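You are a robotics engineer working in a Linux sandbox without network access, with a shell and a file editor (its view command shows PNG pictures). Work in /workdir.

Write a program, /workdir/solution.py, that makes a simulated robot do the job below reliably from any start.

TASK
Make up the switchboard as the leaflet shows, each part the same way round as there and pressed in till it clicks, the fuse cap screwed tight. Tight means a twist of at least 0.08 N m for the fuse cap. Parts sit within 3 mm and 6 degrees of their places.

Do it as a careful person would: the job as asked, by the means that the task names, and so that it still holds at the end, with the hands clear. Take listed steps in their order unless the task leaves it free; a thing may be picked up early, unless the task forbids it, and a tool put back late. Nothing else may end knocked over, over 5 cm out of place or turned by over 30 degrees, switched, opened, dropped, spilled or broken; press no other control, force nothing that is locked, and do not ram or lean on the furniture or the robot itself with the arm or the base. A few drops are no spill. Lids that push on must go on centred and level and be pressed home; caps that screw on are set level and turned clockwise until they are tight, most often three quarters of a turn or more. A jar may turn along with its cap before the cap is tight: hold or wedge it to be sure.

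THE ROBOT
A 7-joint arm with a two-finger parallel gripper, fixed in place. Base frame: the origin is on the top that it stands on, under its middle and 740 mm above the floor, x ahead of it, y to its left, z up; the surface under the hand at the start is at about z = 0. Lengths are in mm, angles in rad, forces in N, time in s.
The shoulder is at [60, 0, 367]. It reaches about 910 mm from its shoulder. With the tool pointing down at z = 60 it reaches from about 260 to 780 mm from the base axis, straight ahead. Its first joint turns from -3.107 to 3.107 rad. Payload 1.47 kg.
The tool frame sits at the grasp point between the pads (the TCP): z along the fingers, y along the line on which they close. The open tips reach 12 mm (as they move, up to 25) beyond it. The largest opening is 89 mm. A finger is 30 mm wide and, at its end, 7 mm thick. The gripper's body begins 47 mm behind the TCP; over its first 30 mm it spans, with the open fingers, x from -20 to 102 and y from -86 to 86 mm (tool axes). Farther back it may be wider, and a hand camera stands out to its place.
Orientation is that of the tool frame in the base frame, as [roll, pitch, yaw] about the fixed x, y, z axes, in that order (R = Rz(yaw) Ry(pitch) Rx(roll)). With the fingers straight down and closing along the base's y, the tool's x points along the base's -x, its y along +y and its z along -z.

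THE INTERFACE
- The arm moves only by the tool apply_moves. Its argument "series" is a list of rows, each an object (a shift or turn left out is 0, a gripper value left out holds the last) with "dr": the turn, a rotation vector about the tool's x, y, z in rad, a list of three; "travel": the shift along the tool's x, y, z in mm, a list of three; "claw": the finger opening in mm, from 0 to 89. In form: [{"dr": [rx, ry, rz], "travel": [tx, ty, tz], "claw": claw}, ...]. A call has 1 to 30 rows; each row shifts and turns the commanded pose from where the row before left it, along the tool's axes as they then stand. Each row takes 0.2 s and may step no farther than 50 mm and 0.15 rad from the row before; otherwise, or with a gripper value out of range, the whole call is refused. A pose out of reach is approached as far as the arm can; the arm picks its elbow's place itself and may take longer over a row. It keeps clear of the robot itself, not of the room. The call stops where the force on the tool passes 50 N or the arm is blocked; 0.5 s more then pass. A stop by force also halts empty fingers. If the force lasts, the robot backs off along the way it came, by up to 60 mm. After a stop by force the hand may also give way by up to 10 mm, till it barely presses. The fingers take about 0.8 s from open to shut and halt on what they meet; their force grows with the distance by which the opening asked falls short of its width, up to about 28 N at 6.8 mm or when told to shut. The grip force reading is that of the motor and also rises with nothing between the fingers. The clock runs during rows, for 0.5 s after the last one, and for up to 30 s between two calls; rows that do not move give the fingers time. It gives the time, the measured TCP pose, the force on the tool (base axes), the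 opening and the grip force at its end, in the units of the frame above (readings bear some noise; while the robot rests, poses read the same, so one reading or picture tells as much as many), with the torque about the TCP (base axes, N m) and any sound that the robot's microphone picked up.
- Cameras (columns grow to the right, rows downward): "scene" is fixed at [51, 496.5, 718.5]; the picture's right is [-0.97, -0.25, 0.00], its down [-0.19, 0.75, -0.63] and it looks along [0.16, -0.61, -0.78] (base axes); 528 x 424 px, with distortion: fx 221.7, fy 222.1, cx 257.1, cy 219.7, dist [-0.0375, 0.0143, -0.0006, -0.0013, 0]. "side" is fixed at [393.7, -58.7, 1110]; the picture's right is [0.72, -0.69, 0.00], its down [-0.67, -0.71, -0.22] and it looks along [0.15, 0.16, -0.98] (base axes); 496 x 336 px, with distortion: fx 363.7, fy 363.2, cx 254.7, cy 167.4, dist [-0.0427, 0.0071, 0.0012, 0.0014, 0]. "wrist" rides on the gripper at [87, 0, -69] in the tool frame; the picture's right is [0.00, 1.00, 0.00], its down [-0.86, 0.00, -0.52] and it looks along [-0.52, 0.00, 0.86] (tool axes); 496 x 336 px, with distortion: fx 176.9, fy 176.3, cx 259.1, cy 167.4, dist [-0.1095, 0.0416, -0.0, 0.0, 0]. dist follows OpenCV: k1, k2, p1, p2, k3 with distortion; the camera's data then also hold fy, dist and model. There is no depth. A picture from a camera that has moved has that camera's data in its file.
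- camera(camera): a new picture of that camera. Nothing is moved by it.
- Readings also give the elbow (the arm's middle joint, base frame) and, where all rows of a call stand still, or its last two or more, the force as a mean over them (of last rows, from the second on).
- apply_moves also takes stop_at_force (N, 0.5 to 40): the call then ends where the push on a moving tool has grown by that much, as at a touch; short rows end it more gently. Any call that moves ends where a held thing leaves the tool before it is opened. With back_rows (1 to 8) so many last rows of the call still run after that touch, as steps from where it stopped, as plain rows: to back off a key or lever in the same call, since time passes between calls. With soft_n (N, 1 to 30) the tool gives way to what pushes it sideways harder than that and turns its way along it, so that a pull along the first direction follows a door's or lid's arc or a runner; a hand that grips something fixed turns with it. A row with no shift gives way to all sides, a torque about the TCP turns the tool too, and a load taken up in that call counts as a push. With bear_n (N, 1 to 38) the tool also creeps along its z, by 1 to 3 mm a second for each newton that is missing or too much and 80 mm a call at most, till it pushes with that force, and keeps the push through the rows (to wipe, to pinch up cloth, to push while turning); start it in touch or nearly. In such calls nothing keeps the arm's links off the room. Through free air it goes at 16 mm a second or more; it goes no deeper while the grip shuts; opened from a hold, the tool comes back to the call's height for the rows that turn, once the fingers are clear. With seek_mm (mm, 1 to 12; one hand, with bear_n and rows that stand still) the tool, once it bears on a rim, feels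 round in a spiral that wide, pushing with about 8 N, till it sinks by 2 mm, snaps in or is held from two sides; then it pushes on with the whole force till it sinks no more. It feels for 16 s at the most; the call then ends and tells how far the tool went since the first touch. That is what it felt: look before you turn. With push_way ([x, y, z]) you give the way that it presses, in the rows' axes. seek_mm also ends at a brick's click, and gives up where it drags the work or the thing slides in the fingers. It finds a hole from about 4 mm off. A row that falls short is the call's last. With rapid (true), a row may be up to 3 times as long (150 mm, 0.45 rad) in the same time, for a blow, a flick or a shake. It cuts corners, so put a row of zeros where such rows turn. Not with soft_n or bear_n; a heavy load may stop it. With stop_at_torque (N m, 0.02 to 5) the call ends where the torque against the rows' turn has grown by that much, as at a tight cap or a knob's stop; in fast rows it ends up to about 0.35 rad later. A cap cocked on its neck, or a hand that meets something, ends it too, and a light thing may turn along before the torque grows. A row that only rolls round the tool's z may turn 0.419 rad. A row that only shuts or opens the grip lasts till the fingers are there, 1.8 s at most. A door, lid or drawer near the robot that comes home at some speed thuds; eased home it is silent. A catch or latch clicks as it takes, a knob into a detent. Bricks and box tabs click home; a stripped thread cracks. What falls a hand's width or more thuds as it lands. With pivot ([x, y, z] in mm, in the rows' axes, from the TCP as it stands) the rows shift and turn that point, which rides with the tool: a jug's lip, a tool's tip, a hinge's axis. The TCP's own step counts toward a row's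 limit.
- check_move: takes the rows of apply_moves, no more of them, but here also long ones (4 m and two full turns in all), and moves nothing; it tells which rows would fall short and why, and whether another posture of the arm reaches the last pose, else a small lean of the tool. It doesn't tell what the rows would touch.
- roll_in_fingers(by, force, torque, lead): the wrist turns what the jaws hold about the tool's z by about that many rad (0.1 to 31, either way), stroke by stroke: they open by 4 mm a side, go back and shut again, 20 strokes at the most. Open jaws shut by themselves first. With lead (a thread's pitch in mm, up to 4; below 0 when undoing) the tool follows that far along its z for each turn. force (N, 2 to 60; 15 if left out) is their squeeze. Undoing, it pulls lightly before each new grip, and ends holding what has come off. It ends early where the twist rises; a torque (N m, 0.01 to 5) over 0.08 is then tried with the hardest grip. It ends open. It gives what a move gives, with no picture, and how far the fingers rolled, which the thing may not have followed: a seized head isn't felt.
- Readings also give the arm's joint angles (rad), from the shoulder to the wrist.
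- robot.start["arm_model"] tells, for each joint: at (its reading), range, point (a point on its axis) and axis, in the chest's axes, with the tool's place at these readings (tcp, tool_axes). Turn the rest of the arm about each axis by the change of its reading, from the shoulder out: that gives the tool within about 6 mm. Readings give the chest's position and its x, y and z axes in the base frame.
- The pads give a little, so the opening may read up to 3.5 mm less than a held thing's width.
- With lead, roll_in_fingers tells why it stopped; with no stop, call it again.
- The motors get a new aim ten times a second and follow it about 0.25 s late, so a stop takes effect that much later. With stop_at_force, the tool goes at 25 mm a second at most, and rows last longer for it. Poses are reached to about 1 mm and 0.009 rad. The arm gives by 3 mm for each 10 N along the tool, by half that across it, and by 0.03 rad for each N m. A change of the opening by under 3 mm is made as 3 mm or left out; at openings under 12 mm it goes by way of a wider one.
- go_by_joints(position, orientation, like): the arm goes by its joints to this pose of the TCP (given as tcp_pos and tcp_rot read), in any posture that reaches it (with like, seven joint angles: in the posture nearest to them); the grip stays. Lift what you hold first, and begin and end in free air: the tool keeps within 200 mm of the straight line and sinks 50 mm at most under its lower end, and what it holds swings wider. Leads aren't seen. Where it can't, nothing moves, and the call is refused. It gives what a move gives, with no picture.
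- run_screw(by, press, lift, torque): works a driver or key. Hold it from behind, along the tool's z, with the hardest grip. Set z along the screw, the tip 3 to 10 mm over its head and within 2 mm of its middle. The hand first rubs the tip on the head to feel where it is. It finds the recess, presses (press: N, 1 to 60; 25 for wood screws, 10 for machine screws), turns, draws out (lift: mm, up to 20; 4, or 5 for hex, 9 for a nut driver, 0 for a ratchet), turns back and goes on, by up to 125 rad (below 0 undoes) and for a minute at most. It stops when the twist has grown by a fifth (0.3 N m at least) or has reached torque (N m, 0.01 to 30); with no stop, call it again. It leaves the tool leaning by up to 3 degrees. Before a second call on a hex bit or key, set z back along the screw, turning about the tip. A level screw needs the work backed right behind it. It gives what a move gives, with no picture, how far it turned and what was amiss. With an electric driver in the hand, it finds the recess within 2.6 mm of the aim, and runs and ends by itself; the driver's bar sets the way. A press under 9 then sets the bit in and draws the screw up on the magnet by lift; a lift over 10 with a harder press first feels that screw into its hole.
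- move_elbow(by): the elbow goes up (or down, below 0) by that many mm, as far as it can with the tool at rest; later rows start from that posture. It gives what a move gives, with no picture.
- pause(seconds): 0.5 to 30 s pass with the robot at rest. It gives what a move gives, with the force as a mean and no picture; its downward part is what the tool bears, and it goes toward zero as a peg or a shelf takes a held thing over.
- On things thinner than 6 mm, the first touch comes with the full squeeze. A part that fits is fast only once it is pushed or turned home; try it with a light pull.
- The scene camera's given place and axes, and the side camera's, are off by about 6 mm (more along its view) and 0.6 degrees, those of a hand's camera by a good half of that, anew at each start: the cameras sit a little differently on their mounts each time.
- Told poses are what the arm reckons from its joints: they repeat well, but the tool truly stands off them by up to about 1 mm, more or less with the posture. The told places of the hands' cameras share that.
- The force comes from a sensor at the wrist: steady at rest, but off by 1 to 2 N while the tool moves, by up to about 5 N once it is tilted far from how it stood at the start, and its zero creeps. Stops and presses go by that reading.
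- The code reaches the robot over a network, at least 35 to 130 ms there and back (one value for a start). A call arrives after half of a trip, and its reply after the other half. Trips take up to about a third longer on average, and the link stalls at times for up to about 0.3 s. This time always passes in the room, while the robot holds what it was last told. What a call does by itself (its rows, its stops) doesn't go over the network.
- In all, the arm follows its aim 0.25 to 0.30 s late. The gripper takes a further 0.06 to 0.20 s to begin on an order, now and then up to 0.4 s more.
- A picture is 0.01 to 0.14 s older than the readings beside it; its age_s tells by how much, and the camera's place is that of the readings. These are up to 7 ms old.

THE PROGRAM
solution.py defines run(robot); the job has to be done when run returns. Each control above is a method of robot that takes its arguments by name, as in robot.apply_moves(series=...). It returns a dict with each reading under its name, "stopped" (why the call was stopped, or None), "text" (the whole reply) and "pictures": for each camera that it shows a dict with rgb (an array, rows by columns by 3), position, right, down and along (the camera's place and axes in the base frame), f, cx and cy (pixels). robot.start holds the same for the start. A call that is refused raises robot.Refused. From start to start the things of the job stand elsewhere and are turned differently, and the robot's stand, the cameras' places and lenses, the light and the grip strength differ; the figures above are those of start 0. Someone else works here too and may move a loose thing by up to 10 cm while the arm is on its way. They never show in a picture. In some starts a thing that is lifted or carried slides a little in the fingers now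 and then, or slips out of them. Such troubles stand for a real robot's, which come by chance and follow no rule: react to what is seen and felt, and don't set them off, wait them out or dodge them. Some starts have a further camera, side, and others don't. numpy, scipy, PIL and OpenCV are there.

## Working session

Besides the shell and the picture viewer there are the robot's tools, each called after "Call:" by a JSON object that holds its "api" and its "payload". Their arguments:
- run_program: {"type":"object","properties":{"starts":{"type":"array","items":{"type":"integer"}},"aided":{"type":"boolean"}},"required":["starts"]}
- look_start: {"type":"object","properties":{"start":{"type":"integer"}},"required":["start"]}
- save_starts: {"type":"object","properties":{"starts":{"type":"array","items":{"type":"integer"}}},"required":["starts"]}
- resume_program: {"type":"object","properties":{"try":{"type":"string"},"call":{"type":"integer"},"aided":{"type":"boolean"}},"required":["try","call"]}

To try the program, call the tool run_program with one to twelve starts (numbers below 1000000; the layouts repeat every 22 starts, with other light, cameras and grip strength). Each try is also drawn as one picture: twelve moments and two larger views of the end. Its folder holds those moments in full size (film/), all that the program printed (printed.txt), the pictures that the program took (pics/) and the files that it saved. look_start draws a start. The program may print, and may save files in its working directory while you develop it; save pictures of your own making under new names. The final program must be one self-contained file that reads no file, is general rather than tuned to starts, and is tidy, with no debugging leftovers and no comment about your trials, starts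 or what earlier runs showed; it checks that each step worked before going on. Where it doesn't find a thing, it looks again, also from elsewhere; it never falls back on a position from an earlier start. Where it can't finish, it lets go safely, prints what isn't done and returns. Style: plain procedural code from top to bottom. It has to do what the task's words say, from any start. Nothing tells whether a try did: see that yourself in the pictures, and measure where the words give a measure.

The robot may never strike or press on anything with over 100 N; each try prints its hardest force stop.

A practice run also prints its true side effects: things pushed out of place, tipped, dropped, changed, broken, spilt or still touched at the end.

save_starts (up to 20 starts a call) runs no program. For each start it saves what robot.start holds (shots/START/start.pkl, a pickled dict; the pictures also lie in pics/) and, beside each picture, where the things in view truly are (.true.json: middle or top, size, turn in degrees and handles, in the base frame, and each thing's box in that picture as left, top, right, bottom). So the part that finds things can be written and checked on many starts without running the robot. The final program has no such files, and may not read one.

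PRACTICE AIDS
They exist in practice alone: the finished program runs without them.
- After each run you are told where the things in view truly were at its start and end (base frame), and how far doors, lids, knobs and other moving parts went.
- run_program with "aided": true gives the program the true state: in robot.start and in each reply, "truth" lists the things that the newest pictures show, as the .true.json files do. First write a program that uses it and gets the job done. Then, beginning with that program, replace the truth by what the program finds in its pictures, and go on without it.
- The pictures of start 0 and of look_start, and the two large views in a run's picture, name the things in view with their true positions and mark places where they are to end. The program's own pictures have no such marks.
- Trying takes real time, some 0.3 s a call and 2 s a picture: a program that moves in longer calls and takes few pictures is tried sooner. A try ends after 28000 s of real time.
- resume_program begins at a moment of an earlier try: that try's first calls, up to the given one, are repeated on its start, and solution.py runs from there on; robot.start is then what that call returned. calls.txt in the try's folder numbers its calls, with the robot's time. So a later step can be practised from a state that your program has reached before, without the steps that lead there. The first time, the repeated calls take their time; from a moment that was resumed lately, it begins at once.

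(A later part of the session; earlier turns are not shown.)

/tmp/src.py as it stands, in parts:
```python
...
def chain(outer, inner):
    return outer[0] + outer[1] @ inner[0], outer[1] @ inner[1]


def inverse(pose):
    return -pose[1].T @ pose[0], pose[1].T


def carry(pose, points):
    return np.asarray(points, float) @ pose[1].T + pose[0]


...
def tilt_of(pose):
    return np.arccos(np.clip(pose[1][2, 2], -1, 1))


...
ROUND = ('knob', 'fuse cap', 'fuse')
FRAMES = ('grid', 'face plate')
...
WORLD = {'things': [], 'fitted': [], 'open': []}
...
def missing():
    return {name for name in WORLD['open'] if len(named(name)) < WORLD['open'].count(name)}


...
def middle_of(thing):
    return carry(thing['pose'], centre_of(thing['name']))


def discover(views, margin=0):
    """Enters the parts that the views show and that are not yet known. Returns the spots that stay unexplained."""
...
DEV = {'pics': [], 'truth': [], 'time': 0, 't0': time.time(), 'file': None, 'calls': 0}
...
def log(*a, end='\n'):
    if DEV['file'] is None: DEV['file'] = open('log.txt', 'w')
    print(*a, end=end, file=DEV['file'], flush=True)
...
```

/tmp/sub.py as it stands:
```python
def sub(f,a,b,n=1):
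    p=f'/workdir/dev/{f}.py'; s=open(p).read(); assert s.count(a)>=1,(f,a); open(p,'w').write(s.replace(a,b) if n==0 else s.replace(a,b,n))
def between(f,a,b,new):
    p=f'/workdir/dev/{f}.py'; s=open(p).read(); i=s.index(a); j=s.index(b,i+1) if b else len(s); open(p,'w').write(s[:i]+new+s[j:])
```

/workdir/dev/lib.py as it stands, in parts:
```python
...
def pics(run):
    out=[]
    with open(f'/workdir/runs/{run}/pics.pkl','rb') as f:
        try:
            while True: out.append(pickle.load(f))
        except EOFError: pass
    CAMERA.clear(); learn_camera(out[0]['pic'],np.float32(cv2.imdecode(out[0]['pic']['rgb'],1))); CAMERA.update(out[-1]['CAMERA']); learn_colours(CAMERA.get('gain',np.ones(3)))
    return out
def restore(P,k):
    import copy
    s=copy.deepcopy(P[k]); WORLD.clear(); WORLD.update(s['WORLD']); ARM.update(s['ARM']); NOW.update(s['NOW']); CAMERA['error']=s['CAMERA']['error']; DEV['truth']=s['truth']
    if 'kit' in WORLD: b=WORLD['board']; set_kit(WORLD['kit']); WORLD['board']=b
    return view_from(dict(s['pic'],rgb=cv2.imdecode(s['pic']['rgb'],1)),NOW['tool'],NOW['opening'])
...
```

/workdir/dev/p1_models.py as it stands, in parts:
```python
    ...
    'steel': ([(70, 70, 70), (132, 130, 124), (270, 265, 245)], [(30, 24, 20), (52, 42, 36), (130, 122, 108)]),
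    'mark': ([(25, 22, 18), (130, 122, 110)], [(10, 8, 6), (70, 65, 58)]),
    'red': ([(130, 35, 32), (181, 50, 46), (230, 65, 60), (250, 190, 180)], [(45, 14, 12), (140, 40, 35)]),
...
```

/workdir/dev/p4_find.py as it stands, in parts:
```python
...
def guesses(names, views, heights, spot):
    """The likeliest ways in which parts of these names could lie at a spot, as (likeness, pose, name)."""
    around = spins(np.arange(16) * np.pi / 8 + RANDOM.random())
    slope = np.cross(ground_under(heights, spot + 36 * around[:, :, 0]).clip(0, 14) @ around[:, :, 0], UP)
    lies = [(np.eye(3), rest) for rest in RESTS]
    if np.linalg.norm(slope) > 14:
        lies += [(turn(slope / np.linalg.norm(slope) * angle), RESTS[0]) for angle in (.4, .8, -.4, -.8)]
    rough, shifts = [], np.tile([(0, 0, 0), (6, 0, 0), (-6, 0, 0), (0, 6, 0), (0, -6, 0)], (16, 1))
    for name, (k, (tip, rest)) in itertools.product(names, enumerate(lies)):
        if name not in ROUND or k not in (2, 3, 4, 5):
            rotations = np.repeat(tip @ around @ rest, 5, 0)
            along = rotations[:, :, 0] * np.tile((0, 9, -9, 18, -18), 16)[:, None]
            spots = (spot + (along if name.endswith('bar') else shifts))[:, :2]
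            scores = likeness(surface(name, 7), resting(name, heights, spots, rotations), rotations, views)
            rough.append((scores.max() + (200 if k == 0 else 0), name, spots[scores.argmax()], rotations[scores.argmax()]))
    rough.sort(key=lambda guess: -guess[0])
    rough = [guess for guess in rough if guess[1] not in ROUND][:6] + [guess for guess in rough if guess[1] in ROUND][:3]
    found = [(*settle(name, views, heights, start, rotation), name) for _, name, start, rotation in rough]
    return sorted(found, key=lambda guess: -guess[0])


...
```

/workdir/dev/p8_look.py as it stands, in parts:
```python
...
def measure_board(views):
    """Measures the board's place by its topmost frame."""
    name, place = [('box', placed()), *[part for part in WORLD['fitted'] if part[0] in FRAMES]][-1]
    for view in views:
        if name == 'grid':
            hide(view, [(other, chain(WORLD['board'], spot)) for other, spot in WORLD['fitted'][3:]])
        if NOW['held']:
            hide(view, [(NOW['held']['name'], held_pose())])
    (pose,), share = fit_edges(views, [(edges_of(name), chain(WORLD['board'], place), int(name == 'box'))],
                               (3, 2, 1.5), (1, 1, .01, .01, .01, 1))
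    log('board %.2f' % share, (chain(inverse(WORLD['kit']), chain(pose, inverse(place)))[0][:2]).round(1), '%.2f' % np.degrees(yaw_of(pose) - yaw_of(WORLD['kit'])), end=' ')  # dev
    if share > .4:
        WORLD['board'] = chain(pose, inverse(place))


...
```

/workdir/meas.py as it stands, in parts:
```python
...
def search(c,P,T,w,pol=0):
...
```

```bash
cd /workdir/dev; export OMP_NUM_THREADS=1 OPENBLAS_NUM_THREADS=1; python3 - <<'EOF'
exec(open('/tmp/sub.py').read())
sub('p1_models',"'mark': ([(25, 22, 18), (130, 122, 110)]","'mark': ([(10, 8, 6), (130, 122, 110)]")
sub('p4_find',"if name not in ROUND or k not in (2, 3, 4, 5):","if name not in ROUND or k not in (2, 3, 4):")
sub('p4_find',"if guess[1] in ROUND][:3]","if guess[1] in ROUND][:4]")
sub('p8_look',"""    if share > .4:
        WORLD['board'] = chain(pose, inverse(place))""","""    board = chain(pose, inverse(place))
    if share > .4 and abs(carry(inverse(WORLD['kit']), board[0])[:2]).max() < 2:
        WORLD['board'] = board""")
EOF
python3 c19.py | grep -v '^\[\['
cat > c20.py <<'EOF'
# regression of the survey's discover on saved runs: compare with what the run went on to fit
from lib import *
import re,io
for run in sorted(glob.glob('/workdir/runs/03[69]_*'))[int(sys.argv[1])::2]:
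    P=pics(os.path.basename(run))
    txt=open(run+'/log.txt').read(); k=int(re.search(r'#(\d+) grid scatter',txt).group(1))
    views=[restore(P,j) for j in range(1,k+1)]
    j=min(j for j in range(k+1,len(P)) if len(P[j]['WORLD'].get('things',[]))>3); restore(P,j); old=WORLD['things']; WORLD['things']=old[:3] if old[2]['name']=='fuse' else [t for t in old if t['name'] in (*FRAMES,'fuse')]
    DEV['file']=io.StringIO(); t=time.time(); left=discover(views)
    new=WORLD['things']; diff=[]
    for a in old:
        b=[b for b in new if np.linalg.norm(middle_of(a)-middle_of(b))<10]
        if not b or b[0]['name']!=a['name'] or abs(tilt_of(a['pose'])-tilt_of(b[0]['pose']))>.2: diff.append((a['name'],round(np.degrees(tilt_of(a['pose']))),b and (b[0]['name'],round(np.degrees(tilt_of(b[0]['pose']))))))
    print(run[-12:],len(old),len(new),'left',len(left),'%.0fs'%(time.time()-t),diff,missing(),flush=True)
EOF
(python3 c20.py 0 > /tmp/o0 2>&1 & python3 c20.py 1 > /tmp/o1 2>&1; wait); cat /tmp/o0 /tmp/o1
```

```text
[ 362.62690375 -157.55923652    9.0740638 ] [ 2.11168475e-06 -3.12817992e-06 -1.00000000e+00]
(12, 13) [(1.27, 179), (0.73, 37), (0.05, 91)] [np.float32(0.76), np.float32(0.08), np.float32(0.31)] {'fuse cap': 1.6}
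   true 1.2484478 upright 0.14282347 0.7592347
(105, 106) [(1.19, 178), (0.82, 33), (0.08, 90)] [np.float32(0.7), np.float32(0.03), np.float32(0.25)] {'fuse cap': 1.51}
   true 1.1355457 upright 0.052420855 0.6915538
(110, 111) [(1.18, 176), (0.69, 37), (0.61, 141)] [np.float32(0.74), np.float32(0.07), np.float32(-0.02)] {'fuse cap': 1.62}
   true 1.2264831 upright 0.07433299 0.7431221
(100, 101) [(1.27, 178), (0.89, 36), (0.37, 100)] [np.float32(0.74), np.float32(0.2), np.float32(0.22)] {'fuse cap': 1.52}
   true 1.1473138 upright 0.15090704 0.7344396
036_start123 19 19 left 6 16s [] set()
036_start125 19 19 left 3 15s [] set()
036_start127 19 19 left 13 20s [] set()
036_start130 19 19 left 3 15s [] set()
036_start132 19 19 left 11 20s [] set()
036_start135 19 19 left 8 18s [] set()
039_start136 18 19 left 8 18s [] set()
039_start138 19 19 left 3 16s [] set()
039_start140 18 19 left 13 22s [] set()
039_start142 19 19 left 6 28s [] set()
039_start145 19 19 left 6 22s [] set()
039_start147 19 19 left 9 19s [] set()
036_start124 19 19 left 10 21s [] set()
036_start126 19 19 left 5 17s [] set()
036_start129 19 19 left 8 16s [] set()
036_start131 19 19 left 5 17s [] set()
036_start133 19 19 left 10 18s [] set()
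036_start144 18 19 left 10 16s [] set()
039_start137 19 19 left 9 18s [] set()
039_start139 19 19 left 9 17s [('fuse cap', 140, ('fuse cap', 180))] set()
039_start141 19 19 left 5 18s [] set()
039_start143 19 19 left 17 23s [] set()
039_start146 19 19 left 4 13s [] set()
039_start148 19 19 left 9 18s [] set()
```

```bash
cd /workdir; cat dev/build.py; python3 dev/build.py final; awk 'length>120{print FILENAME":"FNR": "$0}' dev/p?_*.py | grep -v '# dev$' | sed 's#dev/##; s/\.py//' 
```

```text
import glob,sys
def source(final):
    out=[]
    for f in sorted(glob.glob('/workdir/dev/p[0-9]_*.py')):
        for l in open(f).read().rstrip('\n').split('\n'):
            if l.endswith('  # dev'):
                if not final: out.append(l)
            elif l.endswith('  # final'):
                if final: out.append(l[:-9])
            else: out.append(l)
        out.append('')
    s='\n'.join(out)
    return s if final else s+open('/workdir/dev/hooks.py').read()
if __name__=='__main__':
    s=source('final' in sys.argv)+(open('/workdir/dev/extra.py').read() if 'extra' in sys.argv else ''); compile(s,'s','exec'); open('/workdir/solution.py','w').write(s); print(s.count('\n'),'lines')
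1838 lines
p1_models:89:     'grid': frame('grey', 113, 75, 13, crossbars(-70.5, -47, -23.5, 0, 23.5, 47), crossbars(-47, -23.5, 23.5, 47), 20.8),
p1_models:157:             flat = np.array([[*(least + size * (u, v)), low] for u in spread(size[0], gap) for v in spread(size[1], gap)])
p1_models:165:                     rows += [(*(a + (b - a) * u), low + (high - low) * v, *normal, 0, length * (high - low) / len(spots), code)
p1_models:210:     return [('finger', chain(tool, placed(0, side * opening / 2, fingertip(opening), np.pi * (side < 0)))) for side in (1, -1)]
p2_camera:17:                   map=cv2.initUndistortRectifyMap(lens, np.array(picture['dist'], float), None, ideal, SIZE, cv2.CV_32FC1))
p2_camera:48:     return image[np.clip(spots[..., 1] + .5, 0, SIZE[1] - 1).astype(int), np.clip(spots[..., 0] + .5, 0, SIZE[0] - 1).astype(int)]
p2_camera:56:     x, y = (((np.arange(window[k] * fine, window[k + 2] * fine, dtype=np.float32) + .5) / fine - .5 - SIZE[k] / 2) / CAMERA['f']
p2_camera:58:     near, faces, stuffs, owners = np.zeros((len(y), len(x)), np.float32), np.zeros((len(y), len(x)), np.int32), [STUFF['wood']], [-1]
p2_camera:66:             cols, rows = (slice(*np.searchsorted(axis, (spots[:, k].min(), spots[:, k].max()))) for k, axis in enumerate((x, y)))
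p2_camera:90:     profile = sum(cv2.remap(view['rgb'], (line + k * along[:, None]).astype(np.float32), None, cv2.INTER_CUBIC) for k in (-1, 0, 1)) / 3
p2_camera:126:             clear = (sight @ pose[1][:, 2] > .55 * np.linalg.norm(sight, axis=1)) & pixels(view['free'], project(eyes[v], rows[:, :3]))
p3_colour:35:     usual = np.maximum(suits[[STUFF['mat'], STUFF['wood']]].max(0), suits[[STUFF['mat'] + 2, STUFF['wood'] + 2]].max(0) - 1)[code]
p3_colour:42:     view.update(code=code, usual=usual, range=view['inside'] * (5 + 1 / np.maximum(cv2.dilate(near, np.ones((3, 3))), 1e-4)))
p3_colour:90:     Returns the fine detail of the picture there, what the drawing leaves of it, and how the drawing changes with the pose.
p3_colour:130:         detail, miss, slopes = (np.concatenate(parts, -1) for parts in zip(*[compare(view, name, pose) for view in views]))
p4_find:6: RESTS = [turn(v) for v in ((0, 0, 0), (0, np.pi / 2, 0), (0, -np.pi / 2, 0), (np.pi / 2, 0, 0), (-np.pi / 2, 0, 0), (0, np.pi, 0))]
p4_find:39:     match, state = max((climb(score, states[k], (12, 12, .06), 6) for k in np.argsort(-scores)[:8]), key=lambda found: found[0])
p4_find:74:         cv2.fillConvexPoly(heights, cv2.convexHull(np.int32(np.round(corners[:, :2] - FLOOR[:2]))), float(corners[:, 2].max()))
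p4_find:80:     return heights[spots[..., 1].astype(int).clip(0, heights.shape[0] - 1), spots[..., 0].astype(int).clip(0, heights.shape[1] - 1)]
p4_find:94:     worth = [lookup(view, ring)[1].mean() ** 2 * (eye_of(view)[0] - point)[2] / np.linalg.norm(eye_of(view)[0] - point) ** 2.5
p4_find:131:         return likeness(surface(name, gap), positions, rotations, views) - 15 * (positions + rotations @ centre_of(name))[:, 2]
p4_find:152:             rough.append((scores.max() + (200 if k == 0 else 0), name, spots[scores.argmax()], rotations[scores.argmax()]))
p4_find:154:     rough = [guess for guess in rough if guess[1] not in ROUND][:6] + [guess for guess in rough if guess[1] in ROUND][:4]
p4_find:172:     for (_, outline, low, high), view in itertools.product([piece for piece in SHAPES[name] if piece[0] == 'mark'], views):
p4_find:174:         points = carry(pose, np.c_[outline.mean(0) + np.vstack([cross * half * .4, cross * (half + 2.2)]), np.full(8, high)])
p4_find:177:             shades = cv2.remap(view['rgb'], np.float32(project(eye_of(view), points))[None], None, cv2.INTER_LINEAR)[0].mean(1) + 5
p4_find:227:     fits = [(expected['name'], *polish(expected['name'], views, heights, expected['pose']))] if expected and found else []
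p4_find:236:         if name != first and SIZES[name] == SIZES[first] and likeness_at(name, pose, views) > .65 * likeness_at(first, pose, views):
p4_find:275:         middles = RANDOM.normal((*last[0][:2], 72 + size_of(name).min() / 3), (55, 55, 0) if thin else (25, 25, 8), (12000, 3))
p4_find:277:             middles[:, 2] = ground_under(heights, middles) + 3 + 13 * abs(rotations[:, 2, 2]) * RANDOM.integers(2, size=12000)
p4_find:280:             _, state = climb(lambda states: score(states[:, :3], Rotation.from_rotvec(states[:, 3:]).as_matrix() @ rotations[k]),
p4_find:288:         fits[k] = max(fits[k], tried(carry(pose, centre) + nudge[:3], turn(nudge[3:]) @ pose[1]), key=lambda fit: fit[0])
p4_find:306:     return (abs(carry(inverse(WORLD['board']), points)[..., :2]) < np.add((113, 75), margin)).all(-1) & (len(WORLD['fitted']) > 2)
p4_find:318:     table = np.array([[thing['options'].get(name, (0,))[0] for name in names] for thing in things]).reshape(len(things), len(names))
p5_room:14:                tool=chain(chest, (np.array(model['tcp']), Rotation.from_matrix(np.array(model['tool_axes']).T).as_matrix())))
p5_room:38:         way, spin = bearing(position - 167 * axes[:, 2])[0], np.arctan2(axes[1, 0] + axes[0, 1], axes[0, 0] - axes[1, 1])
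p5_room:92:     """The least distance between two sets of boxes for each shift of the first: at most enough, below 0 where they meet."""
p6_grips:23:         return [*[(1 + row / 34 + tips / 5, *grip_at(50, yaw + np.pi / 2, 0, row, tips)) for yaw in ends for row in (-34, 34) for tips in (-2, 3)],
p6_grips:31:         slanted = [(1, *grip_at(width, yaw, 15 * np.cos(lean) - 1.2, 0, 31 - 2 / np.tan(lean) - 15 * np.sin(lean), lean))
p6_grips:33:         return [(0, *grip_at(width, yaw, 0, 0, 25 if name == 'fuse' else 4)) for yaw in np.arange(12) * np.pi / 6] + slanted
p6_grips:34:     return [(abs(x) / 20 + (tips - 22) / 3, *grip_at(width, yaw, x, 0, tips)) for yaw in ends for x in (0, 5, -5) for tips in (17, 24.5)]
p6_grips:40:     room = np.minimum(*[gaps(hand(chain(place, grip), opening), others, np.outer(lifts, UP)) for opening in (width - 1.5, width + 7)])
p6_grips:46:     own, openings = solids([(thing['name'], thing['pose'])]), np.minimum(width + np.array([6, 10, 17, 28]), min(3 * width + 6, 88))
p6_grips:62:         hand_gaps, part_gaps = (gaps(ours, others, path) for ours in (hand(tool, opening), solids([(thing['name'], part)])))
p6_grips:63:         if hover is None or abs(hover - joints).max() > .6 or gap(np.vstack([forearm(joints), forearm(hover)]), others) < 8:
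p6_grips:66:             tried = sum(distance < 10 and angle < .7 for distance, angle in (apart(tool, old) for old in thing.get('tried', [])))
p6_grips:93:     """The ways to come at a part: cost, the tool's axes on the part, width, and the turn that closing gives the part."""
p6_grips:105:             ways.append((along @ upward + 1 + 2.5 * abs(skew), np.c_[np.cross(sign * closing, along), sign * closing, along], width, skew))
p6_grips:123:     lies = RESTS[:5] if name not in ROUND or closing[2] else [RESTS[0], turn(closing * np.pi / 2), turn(-closing * np.pi / 2)]
p6_grips:126:         for tip in (0, .1, .2, .35, .5)[:1 if k else 0 if name == 'fuse' else 5 if name in ROUND else 3] if abs(tool[2, 1]) < .1 and tool[2, 2] < .2 else ():
p6_grips:142:             cost = abs(reach - 460) + .3 * np.linalg.norm(spot - thing['pose'][0]) + .2 * (ground_under(heights, spot + 2 * patch) > 20).sum()
p6_grips:178:             if plan and plan['cost'] + costs[k] + extra < best['cost'] and set_down_plan(thing, slid, width, rest, spots, others):
p7_move:31:     act([{'dr': list(twist / count), 'travel': list(shift / count @ axes @ turn(twist * k / count))} for k in range(count)] + [{}], **options)
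p7_move:74:     """Whether the hand and its load stay clear of all things along a route of joint angles, and by how much more than need be."""
p7_move:81:     need = [room[end] - 2 + .15 * np.linalg.norm([tool[0] - tools[end][0] for tool in tools], axis=1) for end in (0, -1)]
p7_move:89:         note(NOW['robot'].go_by_joints(position=list(position), orientation=list(Rotation.from_matrix(axes).as_euler('xyz')),
p8_look:10:     """Measures the box, and how the camera sits on its mount, from many first guesses. Returns the best share and pose."""
p8_look:37:                 learn_colours(np.mean([np.median(pixels(view['rgb'], project(eye_of(view), floor)), 0) for view in views], 0)
p8_look:46:     """Measures where the grid or the plate lies, searching round its last place if need be. Tells whether it was found."""
p8_look:59:         fits = [fit_edges(views, [(edges_of(name), chain(rough, placed(x, y)), 0)], (4, 3, 2, 1.5), play) for x, y in offsets]
p8_look:94:     poses, _ = fit_edges(views, [(edges_of('box'), WORLD['kit'], 1)] + [(edges_of(thing['name']), thing['pose'], 1) for thing in frames],
p8_look:160:     twins = [chain(chain(pose, change), placed(yaw=spin)) for change in look_alikes(name)[:4 if unsure else 1] for spin in same_turns(name)]
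p8_look:189:     """Checks whether the part has slid in the fingers, and notes how it sits now. Tells whether it could be made out."""
p8_look:197:         (pose,), share = max((fit_edges([view], [(edges_of(name), guess, 0)], (5, 3, 2, 1.5), play) for guess in guesses),
p8_look:203:         pose, share = max((align([view], name, guess, (2, .5, 4, .2, 3, .3), axes, 10) for guess in guesses[:1 if before > .5 else 5]),
p9_job:55:         height = carry(part, corners_in(thing['name']))[:, 2].min() - carry(plan['part'], corners_in(thing['name']))[:, 2].min()
p9_job:74:     plan, thing = min(plans, key=lambda pair: (not on_board(middle_of(pair[1])), pair[0]['cost'] if pair[0] else 20 + tilt_of(pair[1]['pose'])))
p9_job:100:     fresh = distance < 8 and angle < .2 and way_in(thing, tool, plan['width'], chain(tool, inverse(plan['grip'])), obstacles(thing), .5)
p9_job:113:          *[('light switch', x, 34, 43) for x in (-35.25, -11.75, 11.75)], ('bell push', 35.25, 34, 43), ('fan regulator', 70.5, 34, 43),
p9_job:131:     """Feels for a part in its place and presses it with the fingertips, beside any stem or raised end. Tells whether it is home."""
p9_job:136:     joints = min((joints for joints in postures if joints is not None), key=lambda joints: abs(joints[6] - NOW['joints'][6]))
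p9_job:162:     """Turns the cap, which rests on its holder, till it is tight; one that binds early is undone first. Tells whether it got tight."""
p9_job:240:     return any(distance < (5 if name == 'face plate' else 2) and angle < (.2 if name in ROUND else .1) for distance, angle in offsets)
```

```bash
cd /workdir; sed -n 75,141p dev/p3_colour.py; cat dev/p5_room.py
```

```text
        tries[0] = state
        best = tries[np.argsort(-score(tries))[:count // 8]]
        state, spread_by = best.mean(0), .7 * best.std(0) + .3 * spread_by
    return score(state[None])[0], state


# ---------------------------------------------------------------- matching by drawing

def blur(image, width):
    return cv2.GaussianBlur(image, (0, 0), width).reshape(image.shape)


def compare(view, name, pose):
    """Draws a part, each face in the shade that suits the view best.

    Returns the fine detail of the picture there, what the drawing leaves of it, and how the drawing changes with the pose.
    """
    eye, fine = eye_of(view), 3
    spots = project(eye, carry(pose, corners_in(name)))
    left, top, right, bottom = window = np.r_[spots.min(0) - 5, spots.max(0) + 6].clip(0, SIZE * 2).astype(int)
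    if min(right - left, bottom - top) < 8:
        return np.zeros(0), np.zeros(0), np.zeros((6, 0))
    near, faces, stuffs, _ = trace(eye, [(name, pose)], window, fine)
    picture, (v, u) = view['rgb'][top:bottom, left:right], np.mgrid[top:bottom, left:right]
    cells = np.arange(u.size).reshape(u.shape).repeat(fine, 0).repeat(fine, 1)
    cover = np.bincount((cells * len(stuffs) + faces).ravel(), minlength=u.size * len(stuffs))
    cover = blur(np.float32(cover / fine ** 2).reshape(*u.shape, -1), .62)
    depth = 1 / np.maximum(cv2.dilate(near, np.ones((13, 13)))[1::fine, 1::fine], 1e-4)
    bare = np.float32(cover[..., :1] > .97)
    behind = blur(picture * bare, 1.2) / (blur(bare, 1.2) + 1e-9)
    used = (bare[..., 0] == 0) & (depth < view['range'][top:bottom, left:right].clip(0, 2000))
    shares, rest = cover[used][:, 1:], (picture - cover[..., :1] * behind)[used]
    nominal = np.array([np.mean(shades[:3], 0) for _, shades in SHADES])[stuffs[1:]] * CAMERA['gain']
    shades = np.linalg.solve(shares.T @ shares + .2 * np.eye(len(nominal)), shares.T @ rest + .2 * nominal)
    drawing = np.float32(cover[..., :1] * behind + cover[..., 1:] @ shades)
    x, y = (u - SIZE[0] / 2) / CAMERA['f'], (v - SIZE[1] / 2) / CAMERA['f']
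    arm = np.dstack([x, y, 1 + 0 * x]) * depth[..., None] @ eye[1].T + eye[0] - carry(pose, centre_of(name))
    arm *= used[..., None]
    slope_v, slope_u = (np.gradient(drawing, axis=k) - cover[..., :1] * np.gradient(behind, axis=k) for k in (0, 1))
    pull = np.stack([slope_u, slope_v, -slope_u * x[..., None] - slope_v * y[..., None]], -1) @ eye[1].T
    pull *= (-CAMERA['f'] / depth)[..., None, None]
    slopes = np.concatenate([pull, np.cross(arm[:, :, None], pull) / 20], -1).reshape(*u.shape, 18)
    stack, mask = np.float32(np.dstack([picture, picture - drawing, slopes])), np.float32(used[..., None])
    detail = (stack - blur(stack * mask, 2.5) / (blur(mask, 2.5) + 1e-9))[used]
    return detail[:, :3].ravel(), detail[:, 3:6].ravel(), detail[:, 6:].reshape(-1, 6).T


def align(views, name, pose, play, axes=np.eye(3), rounds=7):
    """Moves a part till its drawing matches the views. Returns the pose and the share of detail that it explains.

    play tells how far it may shift and turn (in 0.05 rad) along and about the axes.
    """
    frame_of = np.kron(np.eye(2), axes)
    springs, moved, centre = frame_of @ np.diag(1 / np.square(play)) @ frame_of.T, np.zeros(6), centre_of(name)
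    for _ in range(rounds):
        detail, miss, slopes = (np.concatenate(parts, -1) for parts in zip(*[compare(view, name, pose) for view in views]))
        if len(miss) < 90:
            return pose, 0.
        scale = 4 + 2 * np.median(abs(miss))
        weighted = slopes / (scale ** 2 + miss ** 2 / 4) / 10
        step = np.linalg.solve(weighted @ slopes.T + springs, weighted @ miss - springs @ moved)
        step *= min(1.2, 1.5 / abs(step).max())
        rotation = turn(step[3:] / 20) @ pose[1]
        pose, moved = (carry(pose, centre) + step[:3] - rotation @ centre, rotation), moved + step
        if abs(step).max() < .04:
            break
    return pose, 1 - (abs(miss) ** 1.5).sum() / (abs(detail) ** 1.5).sum()

# ---------------------------------------------------------------- reach and room

ARM = {}
STEERED = [0, 1, 3, 4, 5, 6]


def read_arm(start):
    model, chest = start['arm_model'], (np.array(start['chest position']), np.array(start['chest axes']).T)
    axes, limits = np.array(model['axis']) @ chest[1].T, np.array(model['range']) + (.08, -.08)
    limits[3, 0] = .6
    ARM.update(at=np.array(model['at']), limits=limits, points=carry(chest, model['point']),
               axes=axes / np.linalg.norm(axes, axis=1)[:, None],
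               tool=chain(chest, (np.array(model['tcp']), Rotation.from_matrix(np.array(model['tool_axes']).T).as_matrix())))


def forward(joints):
    """The tool's pose at these joint angles, and a point on each joint's axis and its direction."""
    link, points, axes = placed(), [], []
    for point, axis, angle in zip(ARM['points'], ARM['axes'], joints - ARM['at']):
        points.append(link[1] @ point + link[0])
        axes.append(link[1] @ axis)
        rotation = turn(axis * angle)
        link = chain(link, (point - rotation @ point, rotation))
    return chain(link, ARM['tool']), np.array(points), np.array(axes)


def bearing(point):
    """The direction in which a point lies from the shoulder, and how far out."""
    x, y = (point - ARM['points'][0])[:2]
    return np.arctan2(y, x), np.hypot(x, y)


def joints_for(pose, seed=None):
    """Joint angles with the elbow straight up that bring the tool to a pose, or None."""
    position, axes = pose
    if seed is None:
        way, spin = bearing(position - 167 * axes[:, 2])[0], np.arctan2(axes[1, 0] + axes[0, 1], axes[0, 0] - axes[1, 1])
        seed = way, .2, 0, 1.8, 0, 1.2, (way - spin + np.pi) % (2 * np.pi) - np.pi
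    joints = np.array(seed, float)
    for _ in range(25):
        tool, points, ways = forward(joints)
        miss = np.r_[(position - tool[0]) / 300, cv2.Rodrigues(axes @ tool[1].T)[0].ravel()]
        if np.linalg.norm(miss) < 1e-3:
            return joints
        slopes = np.vstack([np.cross(ways, tool[0] - points).T / 300, ways.T])[:, STEERED]
        step = np.linalg.solve(slopes.T @ slopes + 1e-3 * np.eye(6), slopes.T @ miss)
        joints[STEERED] += step * min(1, .5 / abs(step).max())
        joints = joints.clip(*ARM['limits'].T)
    return None


def own_boxes(name):
    """Boxes that enclose a shape, each as rows of its three axes, its centre and its half sizes."""
    if (name, 'boxes') not in MODELS:
        boxes = []
        for _, outline, low, high in SHAPES[name]:
            centre, half = (*outline.mean(0), (low + high) / 2), np.r_[np.ptp(outline, axis=0), high - low] / 2
            if len(outline) > 8:
                boxes += [np.vstack([turn(UP * k * np.pi / 4), centre, half * (1, .42, 1)]) for k in range(4)]
            elif high - low > .6:
                boxes.append(np.vstack([np.eye(3), centre, half]))
        MODELS[name, 'boxes'] = np.array(boxes)
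    return MODELS[name, 'boxes']


def solids(things):
    """The enclosing boxes of (name, pose) pairs."""
    rows = []
    for name, pose in things:
        boxes = own_boxes(name).copy()
        boxes[:, :4] = boxes[:, :4] @ pose[1].T
        boxes[:, 3] += pose[0]
        rows.append(boxes)
    return np.concatenate(rows)


def hand(tool, opening):
    return solids(fingers(tool, opening) + [('palm', tool)])


def forearm(joints):
    points = forward(joints)[1]
    return solids([('link', (spot, WORLD['kit'][1])) for spot in np.linspace(points[3], points[4], 4)[2:]])


def obstacles(but=None):
    return solids(known(but) + WORLD['bounds'])


def gaps(ours, theirs, shifts, enough=12.):
    """The least distance between two sets of boxes for each shift of the first: at most enough, below 0 where they meet."""
    offsets = np.einsum('jak,ijk->ija', theirs[:, :3], ours[:, None, 3] - theirs[:, 3])
    distances = (abs(offsets) - theirs[:, 4]).max(2) - np.linalg.norm(ours[:, 4], axis=1)[:, None]
    rows, columns = np.nonzero(distances < enough + np.linalg.norm(shifts, axis=1).max())
    a, b = ours[rows], theirs[columns]
    ways = np.concatenate([a[:, :3], b[:, :3], np.cross(a[:, :3, None], b[:, None, :3]).reshape(-1, 9, 3)], 1)
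    lengths = np.linalg.norm(ways, axis=2, keepdims=True)
    ways = np.where(lengths > 1e-3, ways / (lengths + 1e-9), a[:, :1])
    spans = sum(abs(ways @ box[:, :3].transpose(0, 2, 1)) @ box[:, 4, :, None] for box in (a, b))
    return (abs(ways @ (a - b)[:, 3, :, None] + ways @ shifts.T) - spans).max(1).min(0, initial=enough)


def gap(ours, theirs, enough=12.):
    return gaps(ours, theirs, np.zeros((1, 3)), enough)[0]


def view_pose(target, distance, spin=0.):
    """Joint angles from which the wrist camera looks at a point, or None."""
    way = bearing(target)[0]
    for lean in (0, .2, -.2, .4, -.4, .6, -.6, .8, 1.):
        axes = turn(UP * way) @ turn((0, -lean, 0)) @ down(spin)
        tool = target - axes @ ((87, 0, -69) + distance * np.array([-.24, 0, .97])), axes
        joints = joints_for(tool)
        if joints is None or not .7 < joints[3] < 2.8 or gap(hand(tool, 89), solids([('stand', placed())]), 45) < 40:
            continue
        if 'kit' not in WORLD or gap(np.vstack([hand(tool, 89), forearm(joints)]), obstacles(), 25) > 20:
            return joints
    return None
```

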